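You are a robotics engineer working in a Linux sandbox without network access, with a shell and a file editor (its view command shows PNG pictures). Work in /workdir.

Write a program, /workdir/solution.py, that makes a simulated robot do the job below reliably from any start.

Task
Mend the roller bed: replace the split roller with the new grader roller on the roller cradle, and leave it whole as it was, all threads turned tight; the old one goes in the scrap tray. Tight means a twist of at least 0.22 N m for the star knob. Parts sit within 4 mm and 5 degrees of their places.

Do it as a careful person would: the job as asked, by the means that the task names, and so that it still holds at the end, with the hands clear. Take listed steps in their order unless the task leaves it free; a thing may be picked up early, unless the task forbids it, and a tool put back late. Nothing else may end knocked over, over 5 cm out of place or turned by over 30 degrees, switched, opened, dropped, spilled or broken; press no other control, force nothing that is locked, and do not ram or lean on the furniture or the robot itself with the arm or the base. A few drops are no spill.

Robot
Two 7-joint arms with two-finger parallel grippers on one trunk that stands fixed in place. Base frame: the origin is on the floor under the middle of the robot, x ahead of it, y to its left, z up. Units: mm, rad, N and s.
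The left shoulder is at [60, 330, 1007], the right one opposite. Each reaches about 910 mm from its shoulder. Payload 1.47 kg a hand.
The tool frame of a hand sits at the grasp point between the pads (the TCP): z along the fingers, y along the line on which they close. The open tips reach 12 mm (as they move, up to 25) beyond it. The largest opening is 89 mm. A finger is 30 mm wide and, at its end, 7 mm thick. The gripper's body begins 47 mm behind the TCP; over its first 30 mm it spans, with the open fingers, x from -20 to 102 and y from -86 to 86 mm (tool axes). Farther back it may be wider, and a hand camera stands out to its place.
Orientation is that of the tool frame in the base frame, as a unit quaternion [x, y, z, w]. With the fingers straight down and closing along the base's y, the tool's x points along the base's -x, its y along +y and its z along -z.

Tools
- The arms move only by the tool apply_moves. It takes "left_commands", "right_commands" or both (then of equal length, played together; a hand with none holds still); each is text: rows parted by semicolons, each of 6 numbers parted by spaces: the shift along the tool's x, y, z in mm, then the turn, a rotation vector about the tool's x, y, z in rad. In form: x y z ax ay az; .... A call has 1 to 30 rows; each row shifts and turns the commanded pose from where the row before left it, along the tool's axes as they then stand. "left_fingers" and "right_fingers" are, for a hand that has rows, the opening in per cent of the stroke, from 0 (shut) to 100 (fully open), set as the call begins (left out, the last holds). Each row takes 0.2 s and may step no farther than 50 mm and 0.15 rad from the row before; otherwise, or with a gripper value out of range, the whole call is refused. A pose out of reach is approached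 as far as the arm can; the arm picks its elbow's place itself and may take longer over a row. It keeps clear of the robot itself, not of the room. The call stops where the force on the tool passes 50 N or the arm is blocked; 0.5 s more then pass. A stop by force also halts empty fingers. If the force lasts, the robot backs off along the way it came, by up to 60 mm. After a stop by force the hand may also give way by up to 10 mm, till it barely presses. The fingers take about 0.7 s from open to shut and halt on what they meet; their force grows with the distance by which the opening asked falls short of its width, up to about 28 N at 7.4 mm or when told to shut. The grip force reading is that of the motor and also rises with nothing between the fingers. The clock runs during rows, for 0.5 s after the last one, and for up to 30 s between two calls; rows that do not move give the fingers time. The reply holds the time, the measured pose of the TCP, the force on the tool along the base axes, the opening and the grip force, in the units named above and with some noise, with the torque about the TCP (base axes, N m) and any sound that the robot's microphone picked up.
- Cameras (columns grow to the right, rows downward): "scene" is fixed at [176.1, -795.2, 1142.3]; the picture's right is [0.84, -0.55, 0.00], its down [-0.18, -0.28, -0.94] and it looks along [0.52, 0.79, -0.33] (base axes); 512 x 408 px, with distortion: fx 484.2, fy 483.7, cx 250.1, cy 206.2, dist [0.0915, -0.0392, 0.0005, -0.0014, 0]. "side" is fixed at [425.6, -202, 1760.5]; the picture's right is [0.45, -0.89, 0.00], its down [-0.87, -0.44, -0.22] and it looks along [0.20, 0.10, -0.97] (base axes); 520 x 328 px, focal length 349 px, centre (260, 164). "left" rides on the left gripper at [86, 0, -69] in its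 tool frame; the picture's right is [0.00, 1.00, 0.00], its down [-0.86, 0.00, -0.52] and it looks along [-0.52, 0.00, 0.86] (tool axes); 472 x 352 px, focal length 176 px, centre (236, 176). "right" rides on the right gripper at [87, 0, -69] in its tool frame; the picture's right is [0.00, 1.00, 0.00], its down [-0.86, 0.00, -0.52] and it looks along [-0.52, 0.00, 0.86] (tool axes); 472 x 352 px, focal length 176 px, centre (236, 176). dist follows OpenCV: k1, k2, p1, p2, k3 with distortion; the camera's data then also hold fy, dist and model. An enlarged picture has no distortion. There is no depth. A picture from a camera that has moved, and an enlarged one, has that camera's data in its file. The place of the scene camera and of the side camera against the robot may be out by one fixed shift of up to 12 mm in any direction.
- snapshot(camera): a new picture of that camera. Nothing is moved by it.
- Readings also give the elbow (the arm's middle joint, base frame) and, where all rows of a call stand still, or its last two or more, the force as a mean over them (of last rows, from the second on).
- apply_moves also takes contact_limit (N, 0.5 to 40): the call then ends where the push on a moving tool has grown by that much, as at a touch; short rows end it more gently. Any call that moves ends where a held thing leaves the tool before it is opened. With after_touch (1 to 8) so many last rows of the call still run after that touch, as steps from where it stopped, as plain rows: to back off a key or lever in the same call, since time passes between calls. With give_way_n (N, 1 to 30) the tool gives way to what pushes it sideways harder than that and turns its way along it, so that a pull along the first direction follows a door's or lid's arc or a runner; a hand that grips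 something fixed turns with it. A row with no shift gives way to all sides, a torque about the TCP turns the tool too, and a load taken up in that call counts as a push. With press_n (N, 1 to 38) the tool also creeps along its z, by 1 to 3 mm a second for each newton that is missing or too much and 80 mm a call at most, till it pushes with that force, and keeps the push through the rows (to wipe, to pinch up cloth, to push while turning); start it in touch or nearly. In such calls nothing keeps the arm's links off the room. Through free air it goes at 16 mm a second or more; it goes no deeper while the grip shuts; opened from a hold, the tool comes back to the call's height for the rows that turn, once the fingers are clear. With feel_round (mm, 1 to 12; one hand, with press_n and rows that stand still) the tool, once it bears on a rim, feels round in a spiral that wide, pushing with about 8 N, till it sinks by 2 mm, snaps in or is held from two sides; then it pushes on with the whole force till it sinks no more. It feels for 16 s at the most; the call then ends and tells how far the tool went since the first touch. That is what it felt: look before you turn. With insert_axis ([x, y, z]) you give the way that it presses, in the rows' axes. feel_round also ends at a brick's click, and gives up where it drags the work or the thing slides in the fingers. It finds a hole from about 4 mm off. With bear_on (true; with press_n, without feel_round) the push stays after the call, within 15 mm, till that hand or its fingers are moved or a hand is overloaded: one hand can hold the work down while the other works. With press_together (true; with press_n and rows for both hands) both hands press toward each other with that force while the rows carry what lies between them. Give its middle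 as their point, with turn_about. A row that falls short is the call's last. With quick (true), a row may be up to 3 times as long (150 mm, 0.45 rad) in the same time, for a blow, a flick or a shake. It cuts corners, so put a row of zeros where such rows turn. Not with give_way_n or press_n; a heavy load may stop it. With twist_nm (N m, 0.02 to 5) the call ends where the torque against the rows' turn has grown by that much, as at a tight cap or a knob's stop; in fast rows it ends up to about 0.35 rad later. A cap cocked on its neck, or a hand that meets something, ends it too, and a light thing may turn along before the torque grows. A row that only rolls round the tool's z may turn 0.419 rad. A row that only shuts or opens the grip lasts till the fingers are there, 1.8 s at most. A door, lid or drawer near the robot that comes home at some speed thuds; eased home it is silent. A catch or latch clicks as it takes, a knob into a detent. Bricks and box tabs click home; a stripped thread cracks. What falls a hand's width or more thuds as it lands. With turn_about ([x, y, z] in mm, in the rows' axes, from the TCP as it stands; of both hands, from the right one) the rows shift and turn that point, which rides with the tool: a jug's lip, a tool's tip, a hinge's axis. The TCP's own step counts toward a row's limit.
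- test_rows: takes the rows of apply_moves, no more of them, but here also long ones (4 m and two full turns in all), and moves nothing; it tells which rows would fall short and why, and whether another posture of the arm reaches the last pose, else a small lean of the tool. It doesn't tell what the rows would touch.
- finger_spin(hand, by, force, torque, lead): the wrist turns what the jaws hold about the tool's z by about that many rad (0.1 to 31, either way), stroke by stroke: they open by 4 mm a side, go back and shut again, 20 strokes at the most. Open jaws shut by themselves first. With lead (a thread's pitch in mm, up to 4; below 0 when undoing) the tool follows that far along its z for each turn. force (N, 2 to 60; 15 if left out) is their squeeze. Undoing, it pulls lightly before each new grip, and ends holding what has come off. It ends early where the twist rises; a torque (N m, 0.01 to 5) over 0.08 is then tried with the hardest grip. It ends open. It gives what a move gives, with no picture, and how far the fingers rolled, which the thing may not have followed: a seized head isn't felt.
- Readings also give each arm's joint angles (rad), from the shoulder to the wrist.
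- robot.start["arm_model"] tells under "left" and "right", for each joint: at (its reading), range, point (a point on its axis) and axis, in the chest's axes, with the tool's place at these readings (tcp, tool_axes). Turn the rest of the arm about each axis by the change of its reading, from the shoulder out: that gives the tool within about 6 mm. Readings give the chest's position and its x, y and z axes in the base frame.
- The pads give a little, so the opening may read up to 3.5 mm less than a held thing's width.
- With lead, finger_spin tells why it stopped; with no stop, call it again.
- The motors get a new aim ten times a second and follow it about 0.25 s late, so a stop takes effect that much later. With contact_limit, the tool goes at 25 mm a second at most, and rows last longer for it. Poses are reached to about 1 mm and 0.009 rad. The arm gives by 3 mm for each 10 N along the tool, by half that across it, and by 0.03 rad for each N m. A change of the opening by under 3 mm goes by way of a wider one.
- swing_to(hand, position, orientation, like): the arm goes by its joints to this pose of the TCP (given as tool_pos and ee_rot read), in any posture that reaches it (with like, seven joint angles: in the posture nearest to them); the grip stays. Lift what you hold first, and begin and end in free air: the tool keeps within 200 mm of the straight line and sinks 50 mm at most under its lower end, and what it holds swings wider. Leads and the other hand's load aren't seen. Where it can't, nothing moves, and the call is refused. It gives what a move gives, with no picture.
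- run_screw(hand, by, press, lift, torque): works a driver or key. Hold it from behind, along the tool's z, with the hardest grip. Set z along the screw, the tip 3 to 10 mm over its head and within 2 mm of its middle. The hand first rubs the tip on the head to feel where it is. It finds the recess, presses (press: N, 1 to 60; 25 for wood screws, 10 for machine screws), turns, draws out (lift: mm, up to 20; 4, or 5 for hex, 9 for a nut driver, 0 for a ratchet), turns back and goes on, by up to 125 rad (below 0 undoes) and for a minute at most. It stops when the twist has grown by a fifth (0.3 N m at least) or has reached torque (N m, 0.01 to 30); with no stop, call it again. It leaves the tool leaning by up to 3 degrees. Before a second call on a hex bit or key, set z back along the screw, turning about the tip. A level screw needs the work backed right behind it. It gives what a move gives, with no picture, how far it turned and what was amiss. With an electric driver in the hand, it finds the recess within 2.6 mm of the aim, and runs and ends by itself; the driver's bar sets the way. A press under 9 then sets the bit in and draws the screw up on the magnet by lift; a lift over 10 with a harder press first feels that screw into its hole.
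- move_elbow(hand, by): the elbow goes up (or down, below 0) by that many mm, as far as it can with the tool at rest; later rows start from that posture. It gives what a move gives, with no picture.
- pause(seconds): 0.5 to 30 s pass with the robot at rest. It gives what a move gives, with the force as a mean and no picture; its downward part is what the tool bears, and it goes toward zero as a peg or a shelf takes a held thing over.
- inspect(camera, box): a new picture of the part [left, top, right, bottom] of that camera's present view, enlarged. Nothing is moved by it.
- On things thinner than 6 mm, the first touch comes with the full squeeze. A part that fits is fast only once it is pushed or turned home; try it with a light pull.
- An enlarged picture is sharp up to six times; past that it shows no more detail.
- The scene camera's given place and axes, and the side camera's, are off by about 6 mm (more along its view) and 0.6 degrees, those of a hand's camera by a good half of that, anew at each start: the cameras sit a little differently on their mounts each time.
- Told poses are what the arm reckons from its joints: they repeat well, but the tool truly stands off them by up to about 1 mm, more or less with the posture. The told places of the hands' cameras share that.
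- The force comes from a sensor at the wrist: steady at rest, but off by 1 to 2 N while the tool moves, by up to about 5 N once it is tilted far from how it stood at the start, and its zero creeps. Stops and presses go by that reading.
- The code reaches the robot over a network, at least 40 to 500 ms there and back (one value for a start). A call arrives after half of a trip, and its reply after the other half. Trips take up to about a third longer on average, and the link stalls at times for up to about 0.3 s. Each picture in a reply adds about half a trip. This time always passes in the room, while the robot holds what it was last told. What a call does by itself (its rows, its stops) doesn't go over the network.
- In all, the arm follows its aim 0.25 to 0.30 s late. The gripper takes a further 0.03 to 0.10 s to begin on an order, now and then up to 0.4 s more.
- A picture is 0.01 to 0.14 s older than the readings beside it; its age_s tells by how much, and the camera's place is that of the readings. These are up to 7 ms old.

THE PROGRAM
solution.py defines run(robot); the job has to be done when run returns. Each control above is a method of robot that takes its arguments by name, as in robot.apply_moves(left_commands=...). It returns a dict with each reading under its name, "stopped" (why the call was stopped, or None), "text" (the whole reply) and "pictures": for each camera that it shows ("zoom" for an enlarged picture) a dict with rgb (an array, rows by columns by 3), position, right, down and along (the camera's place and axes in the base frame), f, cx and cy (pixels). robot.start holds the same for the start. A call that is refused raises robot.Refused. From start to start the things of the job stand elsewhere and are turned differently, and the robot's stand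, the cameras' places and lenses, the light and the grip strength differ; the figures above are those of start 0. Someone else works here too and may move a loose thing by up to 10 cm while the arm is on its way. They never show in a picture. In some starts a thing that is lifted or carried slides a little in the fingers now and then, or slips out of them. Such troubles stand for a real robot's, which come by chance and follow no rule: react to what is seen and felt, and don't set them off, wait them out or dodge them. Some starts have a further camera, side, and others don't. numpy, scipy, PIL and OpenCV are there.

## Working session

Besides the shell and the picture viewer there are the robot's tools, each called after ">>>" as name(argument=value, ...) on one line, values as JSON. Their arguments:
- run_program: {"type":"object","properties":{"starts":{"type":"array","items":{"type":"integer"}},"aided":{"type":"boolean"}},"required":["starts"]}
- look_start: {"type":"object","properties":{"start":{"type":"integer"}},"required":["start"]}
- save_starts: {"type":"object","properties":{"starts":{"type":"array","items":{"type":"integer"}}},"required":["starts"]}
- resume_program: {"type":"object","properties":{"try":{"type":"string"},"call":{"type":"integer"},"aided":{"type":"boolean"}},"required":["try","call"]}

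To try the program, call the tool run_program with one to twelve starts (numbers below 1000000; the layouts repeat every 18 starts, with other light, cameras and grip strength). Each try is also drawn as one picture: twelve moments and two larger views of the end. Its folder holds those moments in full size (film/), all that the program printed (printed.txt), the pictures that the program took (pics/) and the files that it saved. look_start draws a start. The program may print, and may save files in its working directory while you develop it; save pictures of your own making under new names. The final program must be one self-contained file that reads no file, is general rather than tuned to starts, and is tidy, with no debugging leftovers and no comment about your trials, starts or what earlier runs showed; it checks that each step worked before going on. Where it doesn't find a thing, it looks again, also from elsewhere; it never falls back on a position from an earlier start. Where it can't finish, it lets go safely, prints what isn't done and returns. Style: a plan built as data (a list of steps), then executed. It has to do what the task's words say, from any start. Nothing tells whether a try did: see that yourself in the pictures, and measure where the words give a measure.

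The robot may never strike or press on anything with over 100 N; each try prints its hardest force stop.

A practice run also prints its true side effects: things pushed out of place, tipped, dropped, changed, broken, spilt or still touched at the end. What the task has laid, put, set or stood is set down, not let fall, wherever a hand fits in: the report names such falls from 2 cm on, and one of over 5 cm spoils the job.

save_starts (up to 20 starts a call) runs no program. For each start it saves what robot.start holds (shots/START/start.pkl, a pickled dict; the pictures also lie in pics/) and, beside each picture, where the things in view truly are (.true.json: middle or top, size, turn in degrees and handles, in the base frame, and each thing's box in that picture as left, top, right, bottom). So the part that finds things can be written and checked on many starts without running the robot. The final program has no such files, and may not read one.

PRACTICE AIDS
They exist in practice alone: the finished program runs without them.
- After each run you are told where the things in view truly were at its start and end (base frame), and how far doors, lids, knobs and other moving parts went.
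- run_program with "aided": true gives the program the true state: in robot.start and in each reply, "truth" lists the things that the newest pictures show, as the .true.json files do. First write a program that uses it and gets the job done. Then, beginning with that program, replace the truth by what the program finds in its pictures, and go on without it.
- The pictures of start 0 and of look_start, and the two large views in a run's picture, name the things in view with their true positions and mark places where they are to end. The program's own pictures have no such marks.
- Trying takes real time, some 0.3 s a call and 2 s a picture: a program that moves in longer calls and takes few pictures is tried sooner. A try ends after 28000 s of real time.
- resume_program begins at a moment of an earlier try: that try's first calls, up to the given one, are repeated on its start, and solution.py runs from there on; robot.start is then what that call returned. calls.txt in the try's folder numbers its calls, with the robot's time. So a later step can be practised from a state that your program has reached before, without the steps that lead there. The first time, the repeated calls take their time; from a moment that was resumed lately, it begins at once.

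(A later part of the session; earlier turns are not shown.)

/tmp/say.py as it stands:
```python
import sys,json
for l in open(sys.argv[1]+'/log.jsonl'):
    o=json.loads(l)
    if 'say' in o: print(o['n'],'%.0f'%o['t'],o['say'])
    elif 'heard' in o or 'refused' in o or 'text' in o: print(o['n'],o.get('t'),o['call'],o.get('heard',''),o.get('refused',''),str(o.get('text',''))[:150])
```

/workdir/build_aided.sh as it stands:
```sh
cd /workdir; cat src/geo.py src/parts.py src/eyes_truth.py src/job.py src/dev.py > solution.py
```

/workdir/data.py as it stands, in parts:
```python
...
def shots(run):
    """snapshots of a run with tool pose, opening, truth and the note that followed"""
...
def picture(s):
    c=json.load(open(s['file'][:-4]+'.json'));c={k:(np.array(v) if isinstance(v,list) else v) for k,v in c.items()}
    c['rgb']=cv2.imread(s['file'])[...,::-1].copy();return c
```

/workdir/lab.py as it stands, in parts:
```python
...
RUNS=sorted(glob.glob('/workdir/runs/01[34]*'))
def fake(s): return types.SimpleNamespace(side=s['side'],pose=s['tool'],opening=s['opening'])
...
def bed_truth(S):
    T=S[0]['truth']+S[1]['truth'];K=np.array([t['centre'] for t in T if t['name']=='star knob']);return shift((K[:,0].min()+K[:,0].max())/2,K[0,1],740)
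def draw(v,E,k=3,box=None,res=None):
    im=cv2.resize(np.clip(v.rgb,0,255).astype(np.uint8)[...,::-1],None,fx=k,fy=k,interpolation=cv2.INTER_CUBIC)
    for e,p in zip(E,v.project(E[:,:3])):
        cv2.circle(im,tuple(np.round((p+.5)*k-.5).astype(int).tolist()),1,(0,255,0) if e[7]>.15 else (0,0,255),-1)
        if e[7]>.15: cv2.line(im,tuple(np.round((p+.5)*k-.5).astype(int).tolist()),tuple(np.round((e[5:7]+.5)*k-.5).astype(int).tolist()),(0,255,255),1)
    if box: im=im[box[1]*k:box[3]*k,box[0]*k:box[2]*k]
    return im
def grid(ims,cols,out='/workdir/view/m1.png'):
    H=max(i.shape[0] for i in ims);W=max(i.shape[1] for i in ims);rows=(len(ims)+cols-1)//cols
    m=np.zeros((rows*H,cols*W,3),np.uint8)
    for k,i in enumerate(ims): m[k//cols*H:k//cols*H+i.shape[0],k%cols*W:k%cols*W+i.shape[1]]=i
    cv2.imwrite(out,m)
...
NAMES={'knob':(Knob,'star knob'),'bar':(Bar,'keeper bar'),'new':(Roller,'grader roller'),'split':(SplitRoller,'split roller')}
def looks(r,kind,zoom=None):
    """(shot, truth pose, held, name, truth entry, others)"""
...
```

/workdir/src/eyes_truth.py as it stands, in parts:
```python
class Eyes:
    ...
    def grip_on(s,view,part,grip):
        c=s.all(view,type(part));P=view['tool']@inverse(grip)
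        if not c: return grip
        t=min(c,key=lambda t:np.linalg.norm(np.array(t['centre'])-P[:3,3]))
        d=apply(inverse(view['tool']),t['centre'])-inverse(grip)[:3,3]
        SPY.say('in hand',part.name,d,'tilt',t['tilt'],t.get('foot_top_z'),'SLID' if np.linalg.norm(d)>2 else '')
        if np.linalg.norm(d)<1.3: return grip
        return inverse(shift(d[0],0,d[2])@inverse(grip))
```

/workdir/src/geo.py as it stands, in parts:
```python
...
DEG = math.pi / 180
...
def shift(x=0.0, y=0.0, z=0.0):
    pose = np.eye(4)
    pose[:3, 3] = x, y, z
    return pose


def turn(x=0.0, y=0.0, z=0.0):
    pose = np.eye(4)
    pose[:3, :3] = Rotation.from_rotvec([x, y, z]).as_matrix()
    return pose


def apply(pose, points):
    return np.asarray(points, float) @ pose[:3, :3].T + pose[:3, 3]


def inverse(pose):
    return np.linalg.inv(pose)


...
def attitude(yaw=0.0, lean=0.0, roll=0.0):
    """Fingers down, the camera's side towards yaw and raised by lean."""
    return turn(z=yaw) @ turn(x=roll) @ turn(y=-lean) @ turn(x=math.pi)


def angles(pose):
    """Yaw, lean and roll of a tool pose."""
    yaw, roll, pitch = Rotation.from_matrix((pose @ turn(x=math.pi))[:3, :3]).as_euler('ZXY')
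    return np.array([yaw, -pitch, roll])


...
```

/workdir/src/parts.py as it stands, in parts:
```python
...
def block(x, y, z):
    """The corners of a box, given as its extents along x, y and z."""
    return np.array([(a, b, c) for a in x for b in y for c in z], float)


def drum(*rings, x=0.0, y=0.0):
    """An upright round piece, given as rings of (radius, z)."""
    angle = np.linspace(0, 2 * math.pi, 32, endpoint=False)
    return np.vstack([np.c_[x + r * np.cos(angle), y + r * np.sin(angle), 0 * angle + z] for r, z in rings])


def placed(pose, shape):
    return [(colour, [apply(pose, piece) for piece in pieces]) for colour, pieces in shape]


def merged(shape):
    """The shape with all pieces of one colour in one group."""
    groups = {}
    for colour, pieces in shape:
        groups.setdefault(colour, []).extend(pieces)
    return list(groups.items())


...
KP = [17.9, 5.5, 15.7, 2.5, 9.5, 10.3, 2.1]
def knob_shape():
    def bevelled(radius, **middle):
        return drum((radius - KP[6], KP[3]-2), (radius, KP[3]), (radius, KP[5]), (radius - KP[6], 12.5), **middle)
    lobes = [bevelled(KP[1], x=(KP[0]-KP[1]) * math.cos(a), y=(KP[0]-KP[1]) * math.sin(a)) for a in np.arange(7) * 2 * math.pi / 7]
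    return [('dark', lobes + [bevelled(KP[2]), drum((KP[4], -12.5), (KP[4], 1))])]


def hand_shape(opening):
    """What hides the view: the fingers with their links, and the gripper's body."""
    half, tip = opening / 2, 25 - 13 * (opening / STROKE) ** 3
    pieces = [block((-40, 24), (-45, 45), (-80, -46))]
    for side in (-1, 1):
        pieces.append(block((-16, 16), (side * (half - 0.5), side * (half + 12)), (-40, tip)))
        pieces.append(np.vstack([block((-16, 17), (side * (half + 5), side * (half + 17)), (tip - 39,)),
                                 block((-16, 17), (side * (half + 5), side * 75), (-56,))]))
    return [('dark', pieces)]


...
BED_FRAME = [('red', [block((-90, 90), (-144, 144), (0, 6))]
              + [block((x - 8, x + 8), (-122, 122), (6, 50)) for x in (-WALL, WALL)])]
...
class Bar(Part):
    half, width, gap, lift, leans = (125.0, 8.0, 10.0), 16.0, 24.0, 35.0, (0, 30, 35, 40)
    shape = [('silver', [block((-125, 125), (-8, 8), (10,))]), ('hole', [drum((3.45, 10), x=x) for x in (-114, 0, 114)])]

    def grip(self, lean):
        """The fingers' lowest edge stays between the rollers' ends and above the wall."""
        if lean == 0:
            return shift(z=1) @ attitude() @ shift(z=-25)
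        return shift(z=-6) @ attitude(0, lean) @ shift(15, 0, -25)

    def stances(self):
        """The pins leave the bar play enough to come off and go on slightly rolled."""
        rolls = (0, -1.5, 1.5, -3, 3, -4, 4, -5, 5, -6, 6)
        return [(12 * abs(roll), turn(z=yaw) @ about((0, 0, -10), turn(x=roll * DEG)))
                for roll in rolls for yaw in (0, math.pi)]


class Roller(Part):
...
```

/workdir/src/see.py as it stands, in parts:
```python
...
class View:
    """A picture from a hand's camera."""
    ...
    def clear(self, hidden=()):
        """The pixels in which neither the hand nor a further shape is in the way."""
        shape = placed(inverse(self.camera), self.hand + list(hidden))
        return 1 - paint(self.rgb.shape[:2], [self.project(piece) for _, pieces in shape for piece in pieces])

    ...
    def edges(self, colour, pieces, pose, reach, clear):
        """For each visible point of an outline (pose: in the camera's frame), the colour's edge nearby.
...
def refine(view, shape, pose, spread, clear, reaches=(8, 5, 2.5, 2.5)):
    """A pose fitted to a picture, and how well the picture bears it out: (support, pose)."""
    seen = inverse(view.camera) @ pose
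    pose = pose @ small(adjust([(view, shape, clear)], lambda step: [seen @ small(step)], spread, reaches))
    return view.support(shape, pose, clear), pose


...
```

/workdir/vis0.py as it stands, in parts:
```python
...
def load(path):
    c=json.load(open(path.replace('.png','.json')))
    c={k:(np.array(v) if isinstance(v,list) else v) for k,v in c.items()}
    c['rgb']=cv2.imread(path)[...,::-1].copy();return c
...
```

```bash
cd /workdir && python3 - <<'E'
s=open('src/parts.py').read()
a=s.index('KP = [');b=s.index('def hand_shape')
s=s[:a]+'''def knob_shape():
    def bevelled(radius, **middle):
        return drum((radius - 1.5, -1.3), (radius, 0.7), (radius, 10.5), (radius - 1.5, 12.5), **middle)
    lobes = [bevelled(5.8, x=12 * math.cos(a), y=12 * math.sin(a)) for a in np.arange(7) * 2 * math.pi / 7]
    return [('dark', lobes + [bevelled(15.75), drum((10.3, -12.5), (10.3, 0))])]


'''+s[b:]
open('src/parts.py','w').write(s)
E
cat > /tmp/t7.py <<'E'
exec(open('/workdir/lab.py').read())
EY=pickle.load(open('/tmp/eyes.pkl','rb'));rng=np.random.default_rng(0)
kind,zoom=sys.argv[1],len(sys.argv)>2
cls=NAMES[kind][0];D=[];ims=[]
for r in RUNS:
    for s,P,held,name,t,_ in looks(r,kind,zoom):
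        if not held: continue
        v=View(picture(s),fake(s),EY[r][1][s['side']],EY[r][0][s['side']]);cl=v.clear()
        lean=angles(v.tool)[1]
        # start: true place, level, heading of the tool, pushed off by a slide
        P0=shift(*P[:3,3])@(v.tool@inverse(attitude(0,round(lean/DEG/5)*5*DEG))*np.r_[1,1,1,0]+np.outer([0,0,0,1],[0,0,0,1]))
        off=v.tool[:3,:3]@np.r_[rng.uniform(-4,4),0,rng.uniform(-4,4)];P1=shift(*off)@P0
        sp=(5,.5,5,.01,.1,.5 if kind=='knob' else .01);k=v.f/176
        sup,Q=max((refine(v,cls.shape,P1@turn(z=a),sp,cl,(10*k,6*k,3*k,2.5)) for a in((0,.3,.6) if kind=='knob' else (0,))),key=lambda x:x[0])
        d=apply(inverse(P0),Q[:3,3]);pitch=math.asin(P0[:3,0]@Q[:3,2])/DEG;D.append(np.r_[d,pitch,t['tilt'],sup,lean/DEG])
        if np.abs(d).max()>1.6 or sup<.4 or abs(pitch)>(2 if kind!='knob' else 4):
            print(r[-7:],s['n'],name,D[-1],t['foot_top_z'])
            rel=inverse(v.camera)@Q;E=np.vstack([v.edges(*g,rel,4,cl) for g in cls.shape]);E[:,:3]=apply(rel,E[:,:3]);ims.append(draw(v,E,2,(116,0,356,320)) if not zoom else draw(v,E,1))
D=np.array(D);print(len(D),'mean',D.mean(0),'std',D.std(0),'min sup',D[:,5].min())
if ims: grid(ims[:8],4)
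E
for k in knob "knob z" new split bar; do echo == $k; python3 /tmp/t7.py $k; done
```

```text
== knob
start14 132 far knob [-1.47  1.35 -6.01 -2.45  5.    0.43 29.8 ] [761.0, 789.0]
start14 137 far knob [-0.75 -0.09 -1.96 -0.02  5.    0.7  29.8 ] [758.0, 786.0]
start14 154 far knob [-0.19 -0.31 -1.76 -1.56  1.    0.74 15.17] [761.0, 787.0]
_start7 272 far knob [ 0.49  0.65 -1.92  1.1   1.    0.51 29.97] [838.0, 863.0]
_start7 276 far knob [ 0.02  1.3  -3.16 -0.38  0.    0.44 30.13] [837.0, 862.0]
start19 62 near knob [-1.45 -1.11 -1.75  4.54  8.    0.59  0.11] [757.0, 787.0]
start19 146 far knob [-0.68 -1.73 -3.35 -1.59  1.    0.54 24.96] [758.0, 784.0]
start20 146 far knob [-0.52  0.09 -2.27 -0.53  1.    0.63 20.04] [760.0, 785.0]
start20 289 far knob [-1.02  0.06 -1.68 -1.08  0.    0.59 24.86] [839.0, 864.0]
start21 64 near knob [-1.56 -0.12 -2.78 -0.46  0.    0.66 -0.  ] [759.0, 784.0]
start21 147 far knob [-0.61 -0.06 -3.57  0.76  1.    0.66 24.79] [759.0, 785.0]
start21 292 far knob [-0.98 -0.14 -2.66 -0.48  0.    0.46 25.25] [837.0, 862.0]
start21 390 near knob [-0.95 -0.02 -2.1  -0.91  0.    0.7   0.06] [837.0, 862.0]
start22 61 near knob [-1.13  0.17 -2.16  0.58  0.    0.73 -0.13] [760.0, 786.0]
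start22 138 far knob [-1.04 -0.33 -2.28  0.52  1.    0.75 24.82] [760.0, 785.0]
start22 280 far knob [-1.24  0.14 -3.86  1.04  1.    0.54 25.13] [838.0, 863.0]
start24 67 near knob [-1.48 -0.51 -2.88  4.8   6.    0.62 -0.  ] [758.0, 788.0]
start24 155 far knob [ 0.23 -0.19 -2.76 -0.28  0.    0.63 25.03] [757.0, 782.0]
start24 158 far knob [ 0.25  0.4  -3.34 -1.46  0.    0.68 25.  ] [761.0, 786.0]
start24 300 far knob [-1.59 -0.48 -2.21 -0.49  0.    0.49 25.13] [837.0, 862.0]
start24 396 near knob [-1.86  0.77 -2.29 -0.06  0.    0.64 -0.06] [838.0, 864.0]
start26 135 far knob [-0.85  0.14 -2.3  -0.04  0.    0.63 24.82] [758.0, 784.0]
start27 63 near knob [-0.29 -0.2  -1.61 -0.73  1.    0.63 -0.  ] [758.0, 784.0]
start27 147 far knob [-0.81 -0.1  -3.33  0.44  0.    0.54 25.13] [759.0, 784.0]
start28 133 far knob [-0.15 -0.73 -1.99 -2.03  1.    0.71 14.94] [759.0, 785.0]
start28 286 far knob [-1.02 -0.19 -2.01  1.89  0.    0.51 15.08] [833.0, 858.0]
start30 146 far knob [-0.43  0.88 -2.79 -0.12  1.    0.59 24.74] [758.0, 784.0]
start33 61 near knob [ 0.27  0.42 -1.69 -2.35  4.    0.73  0.11] [759.0, 787.0]
start33 153 far knob [ 0.41 -0.13 -2.36  0.47  1.    0.58 30.48] [759.0, 785.0]
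start33 297 far knob [-1.01 -0.44 -2.91  0.03  0.    0.56 30.09] [839.0, 864.0]
start35 58 near knob [-0.75 -0.08 -1.9  -1.22  0.    0.35 15.29] [758.0, 784.0]
start35 145 far knob [-0.16 -0.38 -1.97  0.09  0.    0.52 25.16] [758.0, 784.0]
start35 296 far knob [-0.81 -0.66 -2.14 -0.45  0.    0.51 24.94] [837.0, 863.0]
61 mean [-0.51 -0.02 -1.75 -0.03  0.95  0.61 14.52] std [ 0.65  0.58  1.15  1.37  1.7   0.09 12.38] min sup 0.3524955334859863
== knob z
start14 133 far knob [-1.82  0.9  18.78 59.43  5.    0.1  29.8 ] [761.0, 789.0]
_start7 129 far knob [-0.9   1.9  -0.65 -0.05  1.    0.59 29.82] [758.0, 784.0]
_start7 132 far knob [-1.14  1.91 -0.29  0.31  1.    0.6  29.83] [760.0, 785.0]
start19 63 near knob [-0.81 -1.33 -1.16  8.    8.    0.56  0.11] [757.0, 787.0]
start19 147 far knob [-0.16 -1.85 -0.72  1.94  1.    0.51 24.96] [758.0, 784.0]
start21 293 far knob [-0.67  0.07 -1.9  -0.3   0.    0.54 25.25] [837.0, 862.0]
start22 62 near knob [-0.6   0.25 -1.67  0.52  0.    0.65 -0.13] [760.0, 786.0]
start24 65 near knob [-0.32 -0.65 -1.29  5.37  6.    0.65  0.  ] [753.0, 783.0]
start24 68 near knob [-0.1  -0.64 -1.38  5.27  6.    0.69 -0.  ] [758.0, 788.0]
start27 302 far knob [-0.75 -0.02 -0.55  4.65  0.    0.58 24.74] [838.0, 864.0]
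61 mean [-0.15 -0.01 -0.51  1.44  0.95  0.6  14.52] std [ 0.55  0.66  2.54  7.7   1.7   0.09 12.38] min sup 0.09600252987983855
== new
start31 216 new roller [ 0.49 -0.09 -0.32 -2.7  11.    0.7  15.17] [775.0, 841.0]
14 mean [-0.35 -0.09 -0.01 -0.05 11.21  0.71  3.99] std [0.43 0.45 0.62 0.84 0.56 0.02 5.42] min sup 0.6733105730644416
== split
start21 209 split roller [ 0.53 -0.36 -2.04 -2.91  0.    0.48 -0.  ] [768.0, 818.0]
start31 200 split roller [ 0.45 -0.25 -1.72 -1.63 11.    0.58  9.87] [764.0, 824.0]
14 mean [-0.09 -0.04 -0.36  0.06  1.79  0.6   4.61] std [0.57 0.42 0.77 1.11 3.07 0.07 8.6 ] min sup 0.4764701340099703
== bar
start14 173 near bar [-0.7   0.7  -1.88  0.42  0.    0.67 -0.23] [775.0, 796.0]
start14 192 far bar [ 1.51  0.31 -4.06 -1.31  0.    0.74 40.24] [774.0, 795.0]
start14 256 far bar [ 0.85 -0.54 -2.89  0.16  0.    0.7  39.77] [824.0, 846.0]
_start7 150 near bar [ 1.51  1.5  -2.93 -0.67  1.    0.7  30.13] [774.0, 795.0]
_start7 164 far bar [ 1.3   1.67 -1.23 -0.04  0.    0.7  30.27] [774.0, 796.0]
start19 166 near bar [-0.44 -0.5  -1.95  0.82  0.    0.72 -0.11] [776.0, 796.0]
start19 183 far bar [ 0.25 -0.28 -4.47 -1.77  1.    0.69 29.8 ] [776.0, 798.0]
start19 264 near bar [-1.79 -0.52 -2.4   1.1   0.    0.69 -0.24] [824.0, 846.0]
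start21 168 near bar [-0.19 -0.75 -2.02  1.38  0.    0.66  0.11] [775.0, 796.0]
start21 185 far bar [ 3.06 -0.81 -4.34  0.79  1.    0.6  30.27] [774.0, 795.0]
start21 249 far bar [ 1.62 -0.14  0.23  1.61  1.    0.66 29.84] [824.0, 847.0]
start21 273 near bar [-1.24 -0.52 -2.28  0.43  0.    0.46 -0.  ] [826.0, 847.0]
start22 174 far bar [ 0.27  0.18 -4.18 -1.75  0.    0.75 30.27] [773.0, 795.0]
start22 233 far bar [ 1.35 -0.23 -1.81 -0.04  0.    0.71 29.84] [824.0, 844.0]
start22 256 near bar [-1.24  0.04 -1.83  0.66  0.    0.68  0.  ] [825.0, 845.0]
start24 179 near bar [ 0.32 -0.56 -1.7   0.76  0.    0.7   0.  ] [775.0, 796.0]
start26 156 near bar [-0.45 -0.36 -1.69  0.4   1.    0.69  0.23] [774.0, 796.0]
start26 175 far bar [ 0.71  0.11 -2.28 -1.08  0.    0.7  29.91] [774.0, 795.0]
start26 242 far bar [ 0.87 -0.51 -3.25 -0.2   1.    0.69 29.82] [824.0, 846.0]
start26 264 near bar [-0.52 -0.35 -1.77  0.86  0.    0.64 -0.08] [825.0, 846.0]
start27 169 near bar [-0.43  1.   -1.77  0.92  0.    0.71 -0.11] [774.0, 794.0]
start27 187 far bar [ 0.33 -0.24 -4.66 -1.87  0.    0.71 30.13] [773.0, 794.0]
start27 255 far bar [ 0.58 -0.65 -2.17  0.48  0.    0.66 30.  ] [824.0, 845.0]
start27 280 near bar [-0.48  0.32 -1.61  0.74  0.    0.67  0.24] [823.0, 845.0]
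start28 151 near bar [ 1.   -0.54 -1.94 -1.27  1.    0.75 30.02] [771.0, 794.0]
start30 185 far bar [ 1.17  0.27 -2.35 -0.53  0.    0.71 30.13] [775.0, 795.0]
start30 244 far bar [ 0.98 -0.45 -1.81  0.22  0.    0.7  29.92] [825.0, 846.0]
start30 265 near bar [-0.98  0.15 -1.9   0.62  0.    0.7  -0.08] [824.0, 845.0]
start31 179 far bar [ 0.91 -0.17 -3.58 -2.21  1.    0.71 29.66] [775.0, 795.0]
start33 183 far bar [ 1.34 -0.68 -4.52 -1.5   0.    0.74 39.99] [775.0, 795.0]
start33 246 far bar [ 0.11  0.63 -2.66  0.39  0.    0.62 40.13] [823.0, 845.0]
start33 269 near bar [-1.16 -0.54 -1.73  0.99  0.    0.75  0.08] [826.0, 846.0]
start35 181 far bar [ 0.73 -0.19 -2.06 -0.26  0.    0.72 29.8 ] [774.0, 796.0]
start35 249 far bar [ 1.62  0.27  0.83  1.14  0.    0.69 30.08] [824.0, 845.0]
58 mean [ 0.29 -0.04 -1.78  0.32  0.28  0.68 16.7 ] std [ 0.97  0.54  1.23  0.93  0.74  0.05 15.81] min sup 0.45830268625973647
```

```bash
cd /workdir && grep -h -B1 SLID runs/01[34]*/log.jsonl | grep -h SLID | cut -c1-140 | head -30; for r in 24 28; do echo; python3 /tmp/say.py runs/014_start$r | grep -E 'in hand|STEP|SETBACK' | cut -c1-130; done
```

```text
{"say": "in hand far knob [0.83, 0.13, -3.31] tilt 5 [761.0, 789.0] SLID", "n": 133, "t": 296.7}
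{"say": "in hand far knob [-3.91, 2.0, -1.4] tilt 1 [758.0, 784.0] SLID", "n": 129, "t": 301.1}
{"say": "in hand far knob [0.07, 2.03, 0.36] tilt 1 [760.0, 785.0] SLID", "n": 132, "t": 302.9}
{"say": "in hand near bar [-2.62, 1.75, -0.78] tilt 1 [774.0, 795.0] SLID", "n": 150, "t": 335.4}
{"say": "in hand far bar [-2.24, 2.07, -1.37] tilt 0 [774.0, 796.0] SLID", "n": 164, "t": 365.0}
{"say": "in hand new roller [-1.09, 1.91, -0.8] tilt 10 [782.0, 840.0] SLID", "n": 202, "t": 438.6}
{"say": "in hand far bar [2.4, 0.08, 1.54] tilt 5 [823.0, 847.0] SLID", "n": 225, "t": 474.5}
{"say": "in hand near bar [1.92, 0.52, 2.32] tilt 0 [824.0, 845.0] SLID", "n": 248, "t": 512.6}
{"say": "in hand far knob [-1.56, 0.81, -2.7] tilt 1 [838.0, 863.0] SLID", "n": 273, "t": 548.2}
{"say": "in hand far bar [2.43, -0.51, -1.08] tilt 1 [776.0, 798.0] SLID", "n": 183, "t": 420.0}
{"say": "in hand near knob [-0.9, -0.5, 4.7] tilt 6 [753.0, 783.0] SLID", "n": 65, "t": 158.4}
{"say": "in hand far knob [-1.59, -0.05, 2.79] tilt 0 [757.0, 782.0] SLID", "n": 156, "t": 327.3}
{"say": "in hand new roller [0.05, -0.5, 2.89] tilt 12 [778.0, 839.0] SLID", "n": 236, "t": 472.9}
{"say": "in hand near bar [-0.95, -0.46, 1.82] tilt 1 [771.0, 794.0] SLID", "n": 151, "t": 352.0}
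{"say": "in hand far bar [-0.42, 0.63, 4.2] tilt 0 [820.0, 841.0] SLID", "n": 227, "t": 495.8}
{"say": "in hand far knob [-0.62, -0.22, 3.3] tilt 0 [833.0, 858.0] SLID", "n": 287, "t": 602.8}
{"say": "in hand new roller [-1.43, -0.1, 1.46] tilt 11 [775.0, 841.0] SLID", "n": 216, "t": 517.8}
{"say": "in hand far bar [0.19, 1.0, 1.75] tilt 0 [823.0, 845.0] SLID", "n": 246, "t": 548.9}
{"say": "in hand far knob [2.44, -0.61, 0.02] tilt 0 [837.0, 863.0] SLID", "n": 297, "t": 564.3}

0 0 STEP find the bed, the new roller and the scrap tray
20 38 STEP unscrew the near star knob
65 158 in hand near knob [-0.9, -0.5, 4.7] tilt 6 [753.0, 783.0] SLID
68 160 in hand near knob [-0.19, -0.51, -0.1] tilt 6 [758.0, 788.0] 
75 170 STEP unscrew the far star knob
156 327 in hand far knob [-1.59, -0.05, 2.79] tilt 0 [757.0, 782.0] SLID
159 329 in hand far knob [-0.26, 0.2, -0.01] tilt 0 [761.0, 786.0] 
165 338 STEP lift off the near keeper bar
179 365 in hand near bar [0.1, -0.5, -0.8] tilt 0 [775.0, 796.0] 
183 374 STEP lift off the far keeper bar
196 399 in hand far bar [-0.25, -0.17, 0.6] tilt 0 [775.0, 796.0] 
200 408 STEP put the split roller in the scrap tray
218 439 in hand split roller [-0.61, -0.78, 0.4] tilt 0 [768.0, 818.0] 
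222 447 STEP put the new roller in the bed
236 473 in hand new roller [0.05, -0.5, 2.89] tilt 12 [778.0, 839.0] SLID
244 484 STEP put the far keeper bar back
255 502 in hand far bar [1.12, 0.07, 0.7] tilt 0 [825.0, 845.0] 
264 517 STEP put the near keeper bar back
277 542 in hand near bar [1.33, 0.2, 0.0] tilt 0 [825.0, 846.0] 
287 556 STEP screw the far star knob on tight
301 578 in hand far knob [1.28, -0.67, 1.17] tilt 0 [837.0, 862.0] 
386 749 STEP screw the near star knob on tight
397 767 in hand near knob [1.21, 0.78, -0.3] tilt 0 [838.0, 864.0] 
449 894 STEP look over the finished bed

0 0 STEP find the bed, the new roller and the scrap tray
20 41 STEP unscrew the near star knob
62 159 in hand near knob [-0.89, 0.02, -0.8] tilt 0 [762.0, 787.0] 
66 168 STEP unscrew the far star knob
134 319 in hand far knob [-0.88, -0.9, 0.12] tilt 1 [759.0, 785.0] 
140 330 STEP lift off the near keeper bar
151 352 in hand near bar [-0.95, -0.46, 1.82] tilt 1 [771.0, 794.0] SLID
158 365 STEP lift off the far keeper bar
168 386 in hand far bar [0.51, -1.25, -0.5] tilt 0 [775.0, 795.0] 
173 397 STEP put the split roller in the scrap tray
188 427 in hand split roller [0.07, -0.15, -0.31] tilt 1 [769.0, 820.0] 
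193 436 STEP put the new roller in the bed
208 463 in hand new roller [-0.13, -1.02, 0.1] tilt 11 [780.0, 840.0] 
216 476 STEP put the far keeper bar back
227 496 in hand far bar [-0.42, 0.63, 4.2] tilt 0 [820.0, 841.0] SLID
229 497 in hand far bar [-0.65, 0.57, -0.19] tilt 0 [824.0, 845.0] 
238 513 STEP put the near keeper bar back
247 531 SETBACK the near bar slipped out of the fingers
266 565 in hand near bar [-0.5, 0.94, -0.35] tilt 0 [825.0, 846.0] 
274 579 STEP screw the far star knob on tight
287 603 in hand far knob [-0.62, -0.22, 3.3] tilt 0 [833.0, 858.0] SLID
290 605 in hand far knob [-0.25, -0.09, 0.14] tilt 0 [837.0, 862.0] 
364 774 STEP screw the near star knob on tight
376 794 in hand near knob [-0.36, 0.53, -0.0] tilt 1 [838.0, 864.0] 
427 927 STEP look over the finished bed
```

```bash
cd /workdir && sed -i 's/block((-125, 125), (-8, 8), (10,))/block((-124.8, 124.8), (-7.8, 7.8), (10,))/' src/parts.py && cat > /tmp/t8.py <<'E'
exec(open('/workdir/lab.py').read())
EY=pickle.load(open('/tmp/eyes.pkl','rb'));rng=np.random.default_rng(0)
for kind in sys.argv[1:]:
  cls=NAMES[kind][0];D=[];ims=[]
  for r in RUNS:
    B=bed_truth(shots(r))
    for (s,P,held,name,t,_),(s0,*_) in zip(looks(r,kind,kind=='knob'),looks(r,kind)):
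        if not held or abs(P[1,3]-B[1,3])>60: continue
        mk=lambda s:View(picture(s),fake(s),EY[r][1][s['side']],EY[r][0][s['side']]);v=mk(s);v0=mk(s0);cl=v.clear()
        lean=angles(v.tool)[1]
        P0=shift(*P[:3,3])@(v.tool@inverse(attitude(0,round(lean/DEG/5)*5*DEG))*np.r_[1,1,1,0]+np.outer([0,0,0,1],[0,0,0,1]))
        off=v.tool[:3,:3]@np.r_[rng.uniform(-2,2),0,rng.uniform(-4,1)];P1=shift(*off)@P0
        sp=dict(knob=(5,.5,5,.01,.05,.5),bar=(3,.5,3,.003,.006,.005),new=(3,.5,3,.003,.02,.005))[kind];k=v.f/176
        sup,Q=max((refine(v,cls.shape,shift(*v.tool[:3,2]*dz)@P1@turn(z=a),sp,cl,(8*k,5*k,2.5*k,2.5)) for dz in(0,4) for a in((0,.3,.6) if kind=='knob' else (0,))),key=lambda x:x[0])
        sh=merged([g for vv in(-90,30,90) for g in placed(shift(0,vv,45),Roller.shape)])
        hid=placed(Q,[(0,[block(*[(-h,h) for h in cls.half])])]) if kind!='new' else placed(Q,cls.shape)
        sb,Bv=refine(v0,sh+BED_FRAME,EY[r][2],(3,3,3,0,0,0.003),v0.clear(hid),(6,4,2.5))
        f=lambda d:P0[:3,:3].T@d
        D.append(np.r_[f(Q[:3,3]-P0[:3,3]),f(Bv[:3,3]-B[:3,3]),f(Q[:3,3]-P0[:3,3]-Bv[:3,3]+B[:3,3]),sup,sb,math.asin(P0[:3,0]@Q[:3,2])/DEG,lean/DEG])
        if np.abs(D[-1][6:9]).max()>1.3: print(r[-7:],s['n'],name,D[-1])
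  D=np.array(D);print(kind,len(D),'\nmean',D.mean(0),'\nstd ',D.std(0),'min sup',D[:,9:11].min(0))
E
python3 /tmp/t8.py knob new bar
```

```text
_start7 359 near knob [ 0.32 -1.09 -0.7   0.43 -1.3   0.93 -0.11  0.21 -1.63  0.69  0.37  0.1  -0.21]
start21 293 far knob [-0.65  0.05 -1.85  0.25 -0.34  0.41 -0.9   0.39 -2.26  0.54  0.45 -0.24 25.25]
start21 391 near knob [-0.18  0.1  -1.35 -0.45  1.36  1.83  0.26 -1.26 -3.18  0.64  0.38 -0.04  0.06]
start22 281 far knob [-0.46 -0.39 -1.35  0.27 -0.05  0.23 -0.73 -0.34 -1.57  0.63  0.44  0.31 25.13]
start26 288 far knob [ 0.42  0.4  -0.41  0.29 -0.82  0.97  0.14  1.22 -1.38  0.58  0.43  0.66 24.85]
start26 380 near knob [ 0.67 -0.32 -0.21  0.47  0.57  1.61  0.2  -0.89 -1.81  0.65  0.37  0.12 -0.21]
start27 302 far knob [-0.39  0.01 -0.4  -0.22 -0.2   1.03 -0.16  0.21 -1.44  0.61  0.43 -0.62 24.74]
start28 287 far knob [-0.65 -0.26 -1.19 -0.09 -1.33  0.33 -0.55  1.07 -1.52  0.59  0.39  1.33 15.08]
start28 290 far knob [-0.43 -0.16 -0.96  0.19 -1.04  0.63 -0.62  0.88 -1.59  0.62  0.4   1.41 15.14]
start28 376 near knob [-0.47  0.52 -0.09 -1.62 -1.05  0.99  1.16  1.57 -1.08  0.68  0.37 -0.05  0.1 ]
start30 292 far knob [ 0.08  0.56 -0.71  0.58 -0.49  0.6  -0.5   1.06 -1.31  0.63  0.46  0.04 25.13]
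start30 381 near knob [ 0.4  -0.69 -0.61  0.2   0.35  1.64  0.19 -1.03 -2.25  0.63  0.39  0.47  0.01]
start31 284 far knob [ 0.22 -0.57 -0.26 -0.04 -0.73  1.39  0.26  0.16 -1.65  0.6   0.44  0.99 25.28]
start35 297 far knob [-0.52 -0.73 -1.34  0.02 -0.97  0.45 -0.54  0.23 -1.78  0.53  0.45 -0.17 24.94]
knob 28 
mean [-0.21 -0.04 -0.72 -0.18 -0.32  0.6  -0.02  0.27 -1.32  0.62  0.42  0.24 14.48] 
std  [ 0.51  0.55  0.52  0.66  0.68  0.55  0.58  0.67  0.6   0.05  0.03  0.75 12.42] min sup [0.52 0.37]
start14 237 new roller [-0.77 -0.34 -1.75 -0.49  0.01  0.1  -0.29 -0.35 -1.85  0.71  0.61 -0.51  9.87]
new 14 
mean [-0.34 -0.12  0.04 -0.04 -0.06  0.47 -0.3  -0.07 -0.43  0.71  0.4  -0.    3.99] 
std  [0.45 0.54 0.68 0.29 0.47 0.32 0.23 0.25 0.53 0.02 0.15 0.51 5.42] min sup [0.67 0.24]
start14 256 far bar [ 0.44 -0.58 -2.22 -0.41  0.28  0.06  0.84 -0.86 -2.28  0.7   0.75  0.12 39.77]
_start7 225 far bar [-1.   -0.01 -2.06 -1.94  0.38  0.67  0.95 -0.39 -2.73  0.71  0.76  0.02 29.86]
_start7 248 near bar [-0.32  0.46 -1.25 -1.61 -0.57  0.29  1.3   1.03 -1.54  0.68  0.49  0.02 29.92]
_start7 250 near bar [-1.09 -0.16 -1.58 -1.69 -0.32  0.13  0.59  0.16 -1.7   0.69  0.49 -0.02 29.92]
start19 239 far bar [ 0.92 -0.36 -1.24  0.9   0.28  1.79  0.03 -0.64 -3.03  0.66  0.71  0.04 29.92]
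start20 243 far bar [ 0.63 -0.17 -2.69 -0.31  0.42 -0.3   0.94 -0.58 -2.39  0.67  0.73  0.07 30.  ]
start20 269 near bar [ 1.3  -0.45  0.79 -0.36  0.22  0.81  1.66 -0.67 -0.02  0.56  0.    0.41 -0.24]
start21 249 far bar [ 1.08 -0.23 -1.79 -0.06  0.36  0.55  1.14 -0.59 -2.34  0.69  0.75  0.04 29.84]
start22 233 far bar [ 1.33 -0.14 -1.4   0.02  0.38  0.06  1.31 -0.52 -1.45  0.7   0.74  0.   29.84]
start22 256 near bar [ 0.36  0.01 -0.23 -1.04  0.28 -0.07  1.4  -0.27 -0.16  0.69  0.    0.2   0.  ]
start26 242 far bar [ 0.74 -0.48 -2.33 -0.27 -0.06  0.47  1.01 -0.43 -2.79  0.68  0.74  0.03 29.82]
start26 264 near bar [ 1.16 -0.36 -0.06 -0.31  0.25 -0.01  1.47 -0.61 -0.05  0.65  0.01  0.28 -0.08]
start27 255 far bar [ 0.23 -0.71 -1.96 -0.38  0.06 -0.11  0.61 -0.78 -1.85  0.68  0.74  0.11 30.  ]
start28 227 far bar [ 2.1   0.41  0.79  0.11  0.89  0.65  2.   -0.48  0.14  0.62  0.59 -0.    0.24]
start28 229 far bar [ 2.41  0.36  0.44  0.15  0.6   0.64  2.26 -0.24 -0.2   0.63  0.57 -0.   -0.24]
start28 266 near bar [ 1.01  0.91 -1.77 -0.29  0.66 -0.12  1.3   0.25 -1.64  0.65  0.48  0.14 30.  ]
start30 244 far bar [ 0.8  -0.32 -1.69 -0.58  0.12  0.29  1.39 -0.45 -1.98  0.69  0.74  0.01 29.92]
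start31 236 far bar [ 0.03  0.81 -0.85 -0.84  1.05  1.13  0.87 -0.24 -1.99  0.66  0.75  0.08 30.  ]
start33 246 far bar [-0.12  0.69 -2.62 -1.03  1.58  0.1   0.91 -0.89 -2.72  0.63  0.76  0.11 40.13]
start35 249 far bar [ 1.17  0.48 -0.44 -0.28  1.34  0.52  1.45 -0.86 -0.96  0.67  0.7   0.03 30.08]
bar 30 
mean [ 0.4  -0.03 -0.8  -0.47  0.27  0.41  0.86 -0.3  -1.22  0.67  0.41  0.09 16.61] 
std  [ 0.96  0.45  1.09  0.59  0.52  0.47  0.78  0.45  1.04  0.04  0.34  0.16 15.77] min sup [0.56 0.  ]
```

```bash
cd /workdir && cat >> lab.py <<'E'
def show(v,shape,Q,cl,k=2,box=None):
    rel=inverse(v.camera)@Q;E=np.vstack([v.edges(*g,rel,4,cl) for g in shape]);E[:,:3]=apply(rel,E[:,:3]);return draw(v,E,k,box)
E
sed -i 's/        if np.abs(D\[-1\]\[6:9\]).max()>1.3: print(r\[-7:\],s\[.n.\],name,D\[-1\])/        if abs(D[-1][0])>1.05: print(r[-7:],s["n"],name,D[-1]);ims.append(show(v,cls.shape,Q,cl,4,(186,20,286,315)))/' /tmp/t8.py && echo "grid(ims[:10],5)" >> /tmp/t8.py && sed -i 's/grid(ims\[:10\],5)/grid(ims[-5:],5)/' /tmp/t8.py && python3 /tmp/t8.py bar
```

```text
start14 278 near bar [-1.1   0.32  0.03 -0.26  0.1   0.23 -0.85  0.22 -0.2   0.63  0.01 -0.06 -0.08]
_start7 250 near bar [-1.08 -0.16 -1.55 -1.69 -0.32  0.13  0.61  0.16 -1.68  0.69  0.49 -0.   29.92]
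start20 269 near bar [ 1.62 -0.45  0.94 -0.36  0.22  0.81  1.98 -0.67  0.12  0.56  0.    0.42 -0.24]
start22 233 far bar [ 1.32 -0.14 -1.32  0.02  0.38  0.06  1.3  -0.52 -1.37  0.7   0.74  0.03 29.84]
start28 227 far bar [ 1.97  0.41  0.7   0.11  0.89  0.65  1.87 -0.48  0.05  0.63  0.59  0.    0.24]
start28 229 far bar [ 2.94  0.36  0.64  0.15  0.6   0.64  2.79 -0.24 -0.01  0.63  0.57  0.02 -0.24]
start31 259 near bar [ 1.12 -0.36  0.85 -0.09 -0.21  1.68  1.21 -0.15 -0.83  0.58  0.01 -0.11 -0.32]
start33 246 far bar [-2.8   0.68  0.41 -1.03  1.58  0.1  -1.78 -0.9   0.3   0.64  0.76  0.09 40.13]
start33 269 near bar [-1.58 -0.58 -0.33 -0.85 -0.38  0.22 -0.73 -0.2  -0.54  0.72  0.01  0.22  0.08]
start35 249 far bar [ 1.18  0.48 -0.49 -0.28  1.34  0.52  1.47 -0.86 -1.01  0.68  0.7   0.02 30.08]
bar 30 
mean [ 0.44 -0.03 -0.77 -0.47  0.28  0.41  0.91 -0.3  -1.18  0.67  0.41  0.09 16.61] 
std  [ 1.1   0.44  1.02  0.59  0.52  0.47  0.85  0.45  0.94  0.04  0.34  0.15 15.77] min sup [0.56 0.  ]
```

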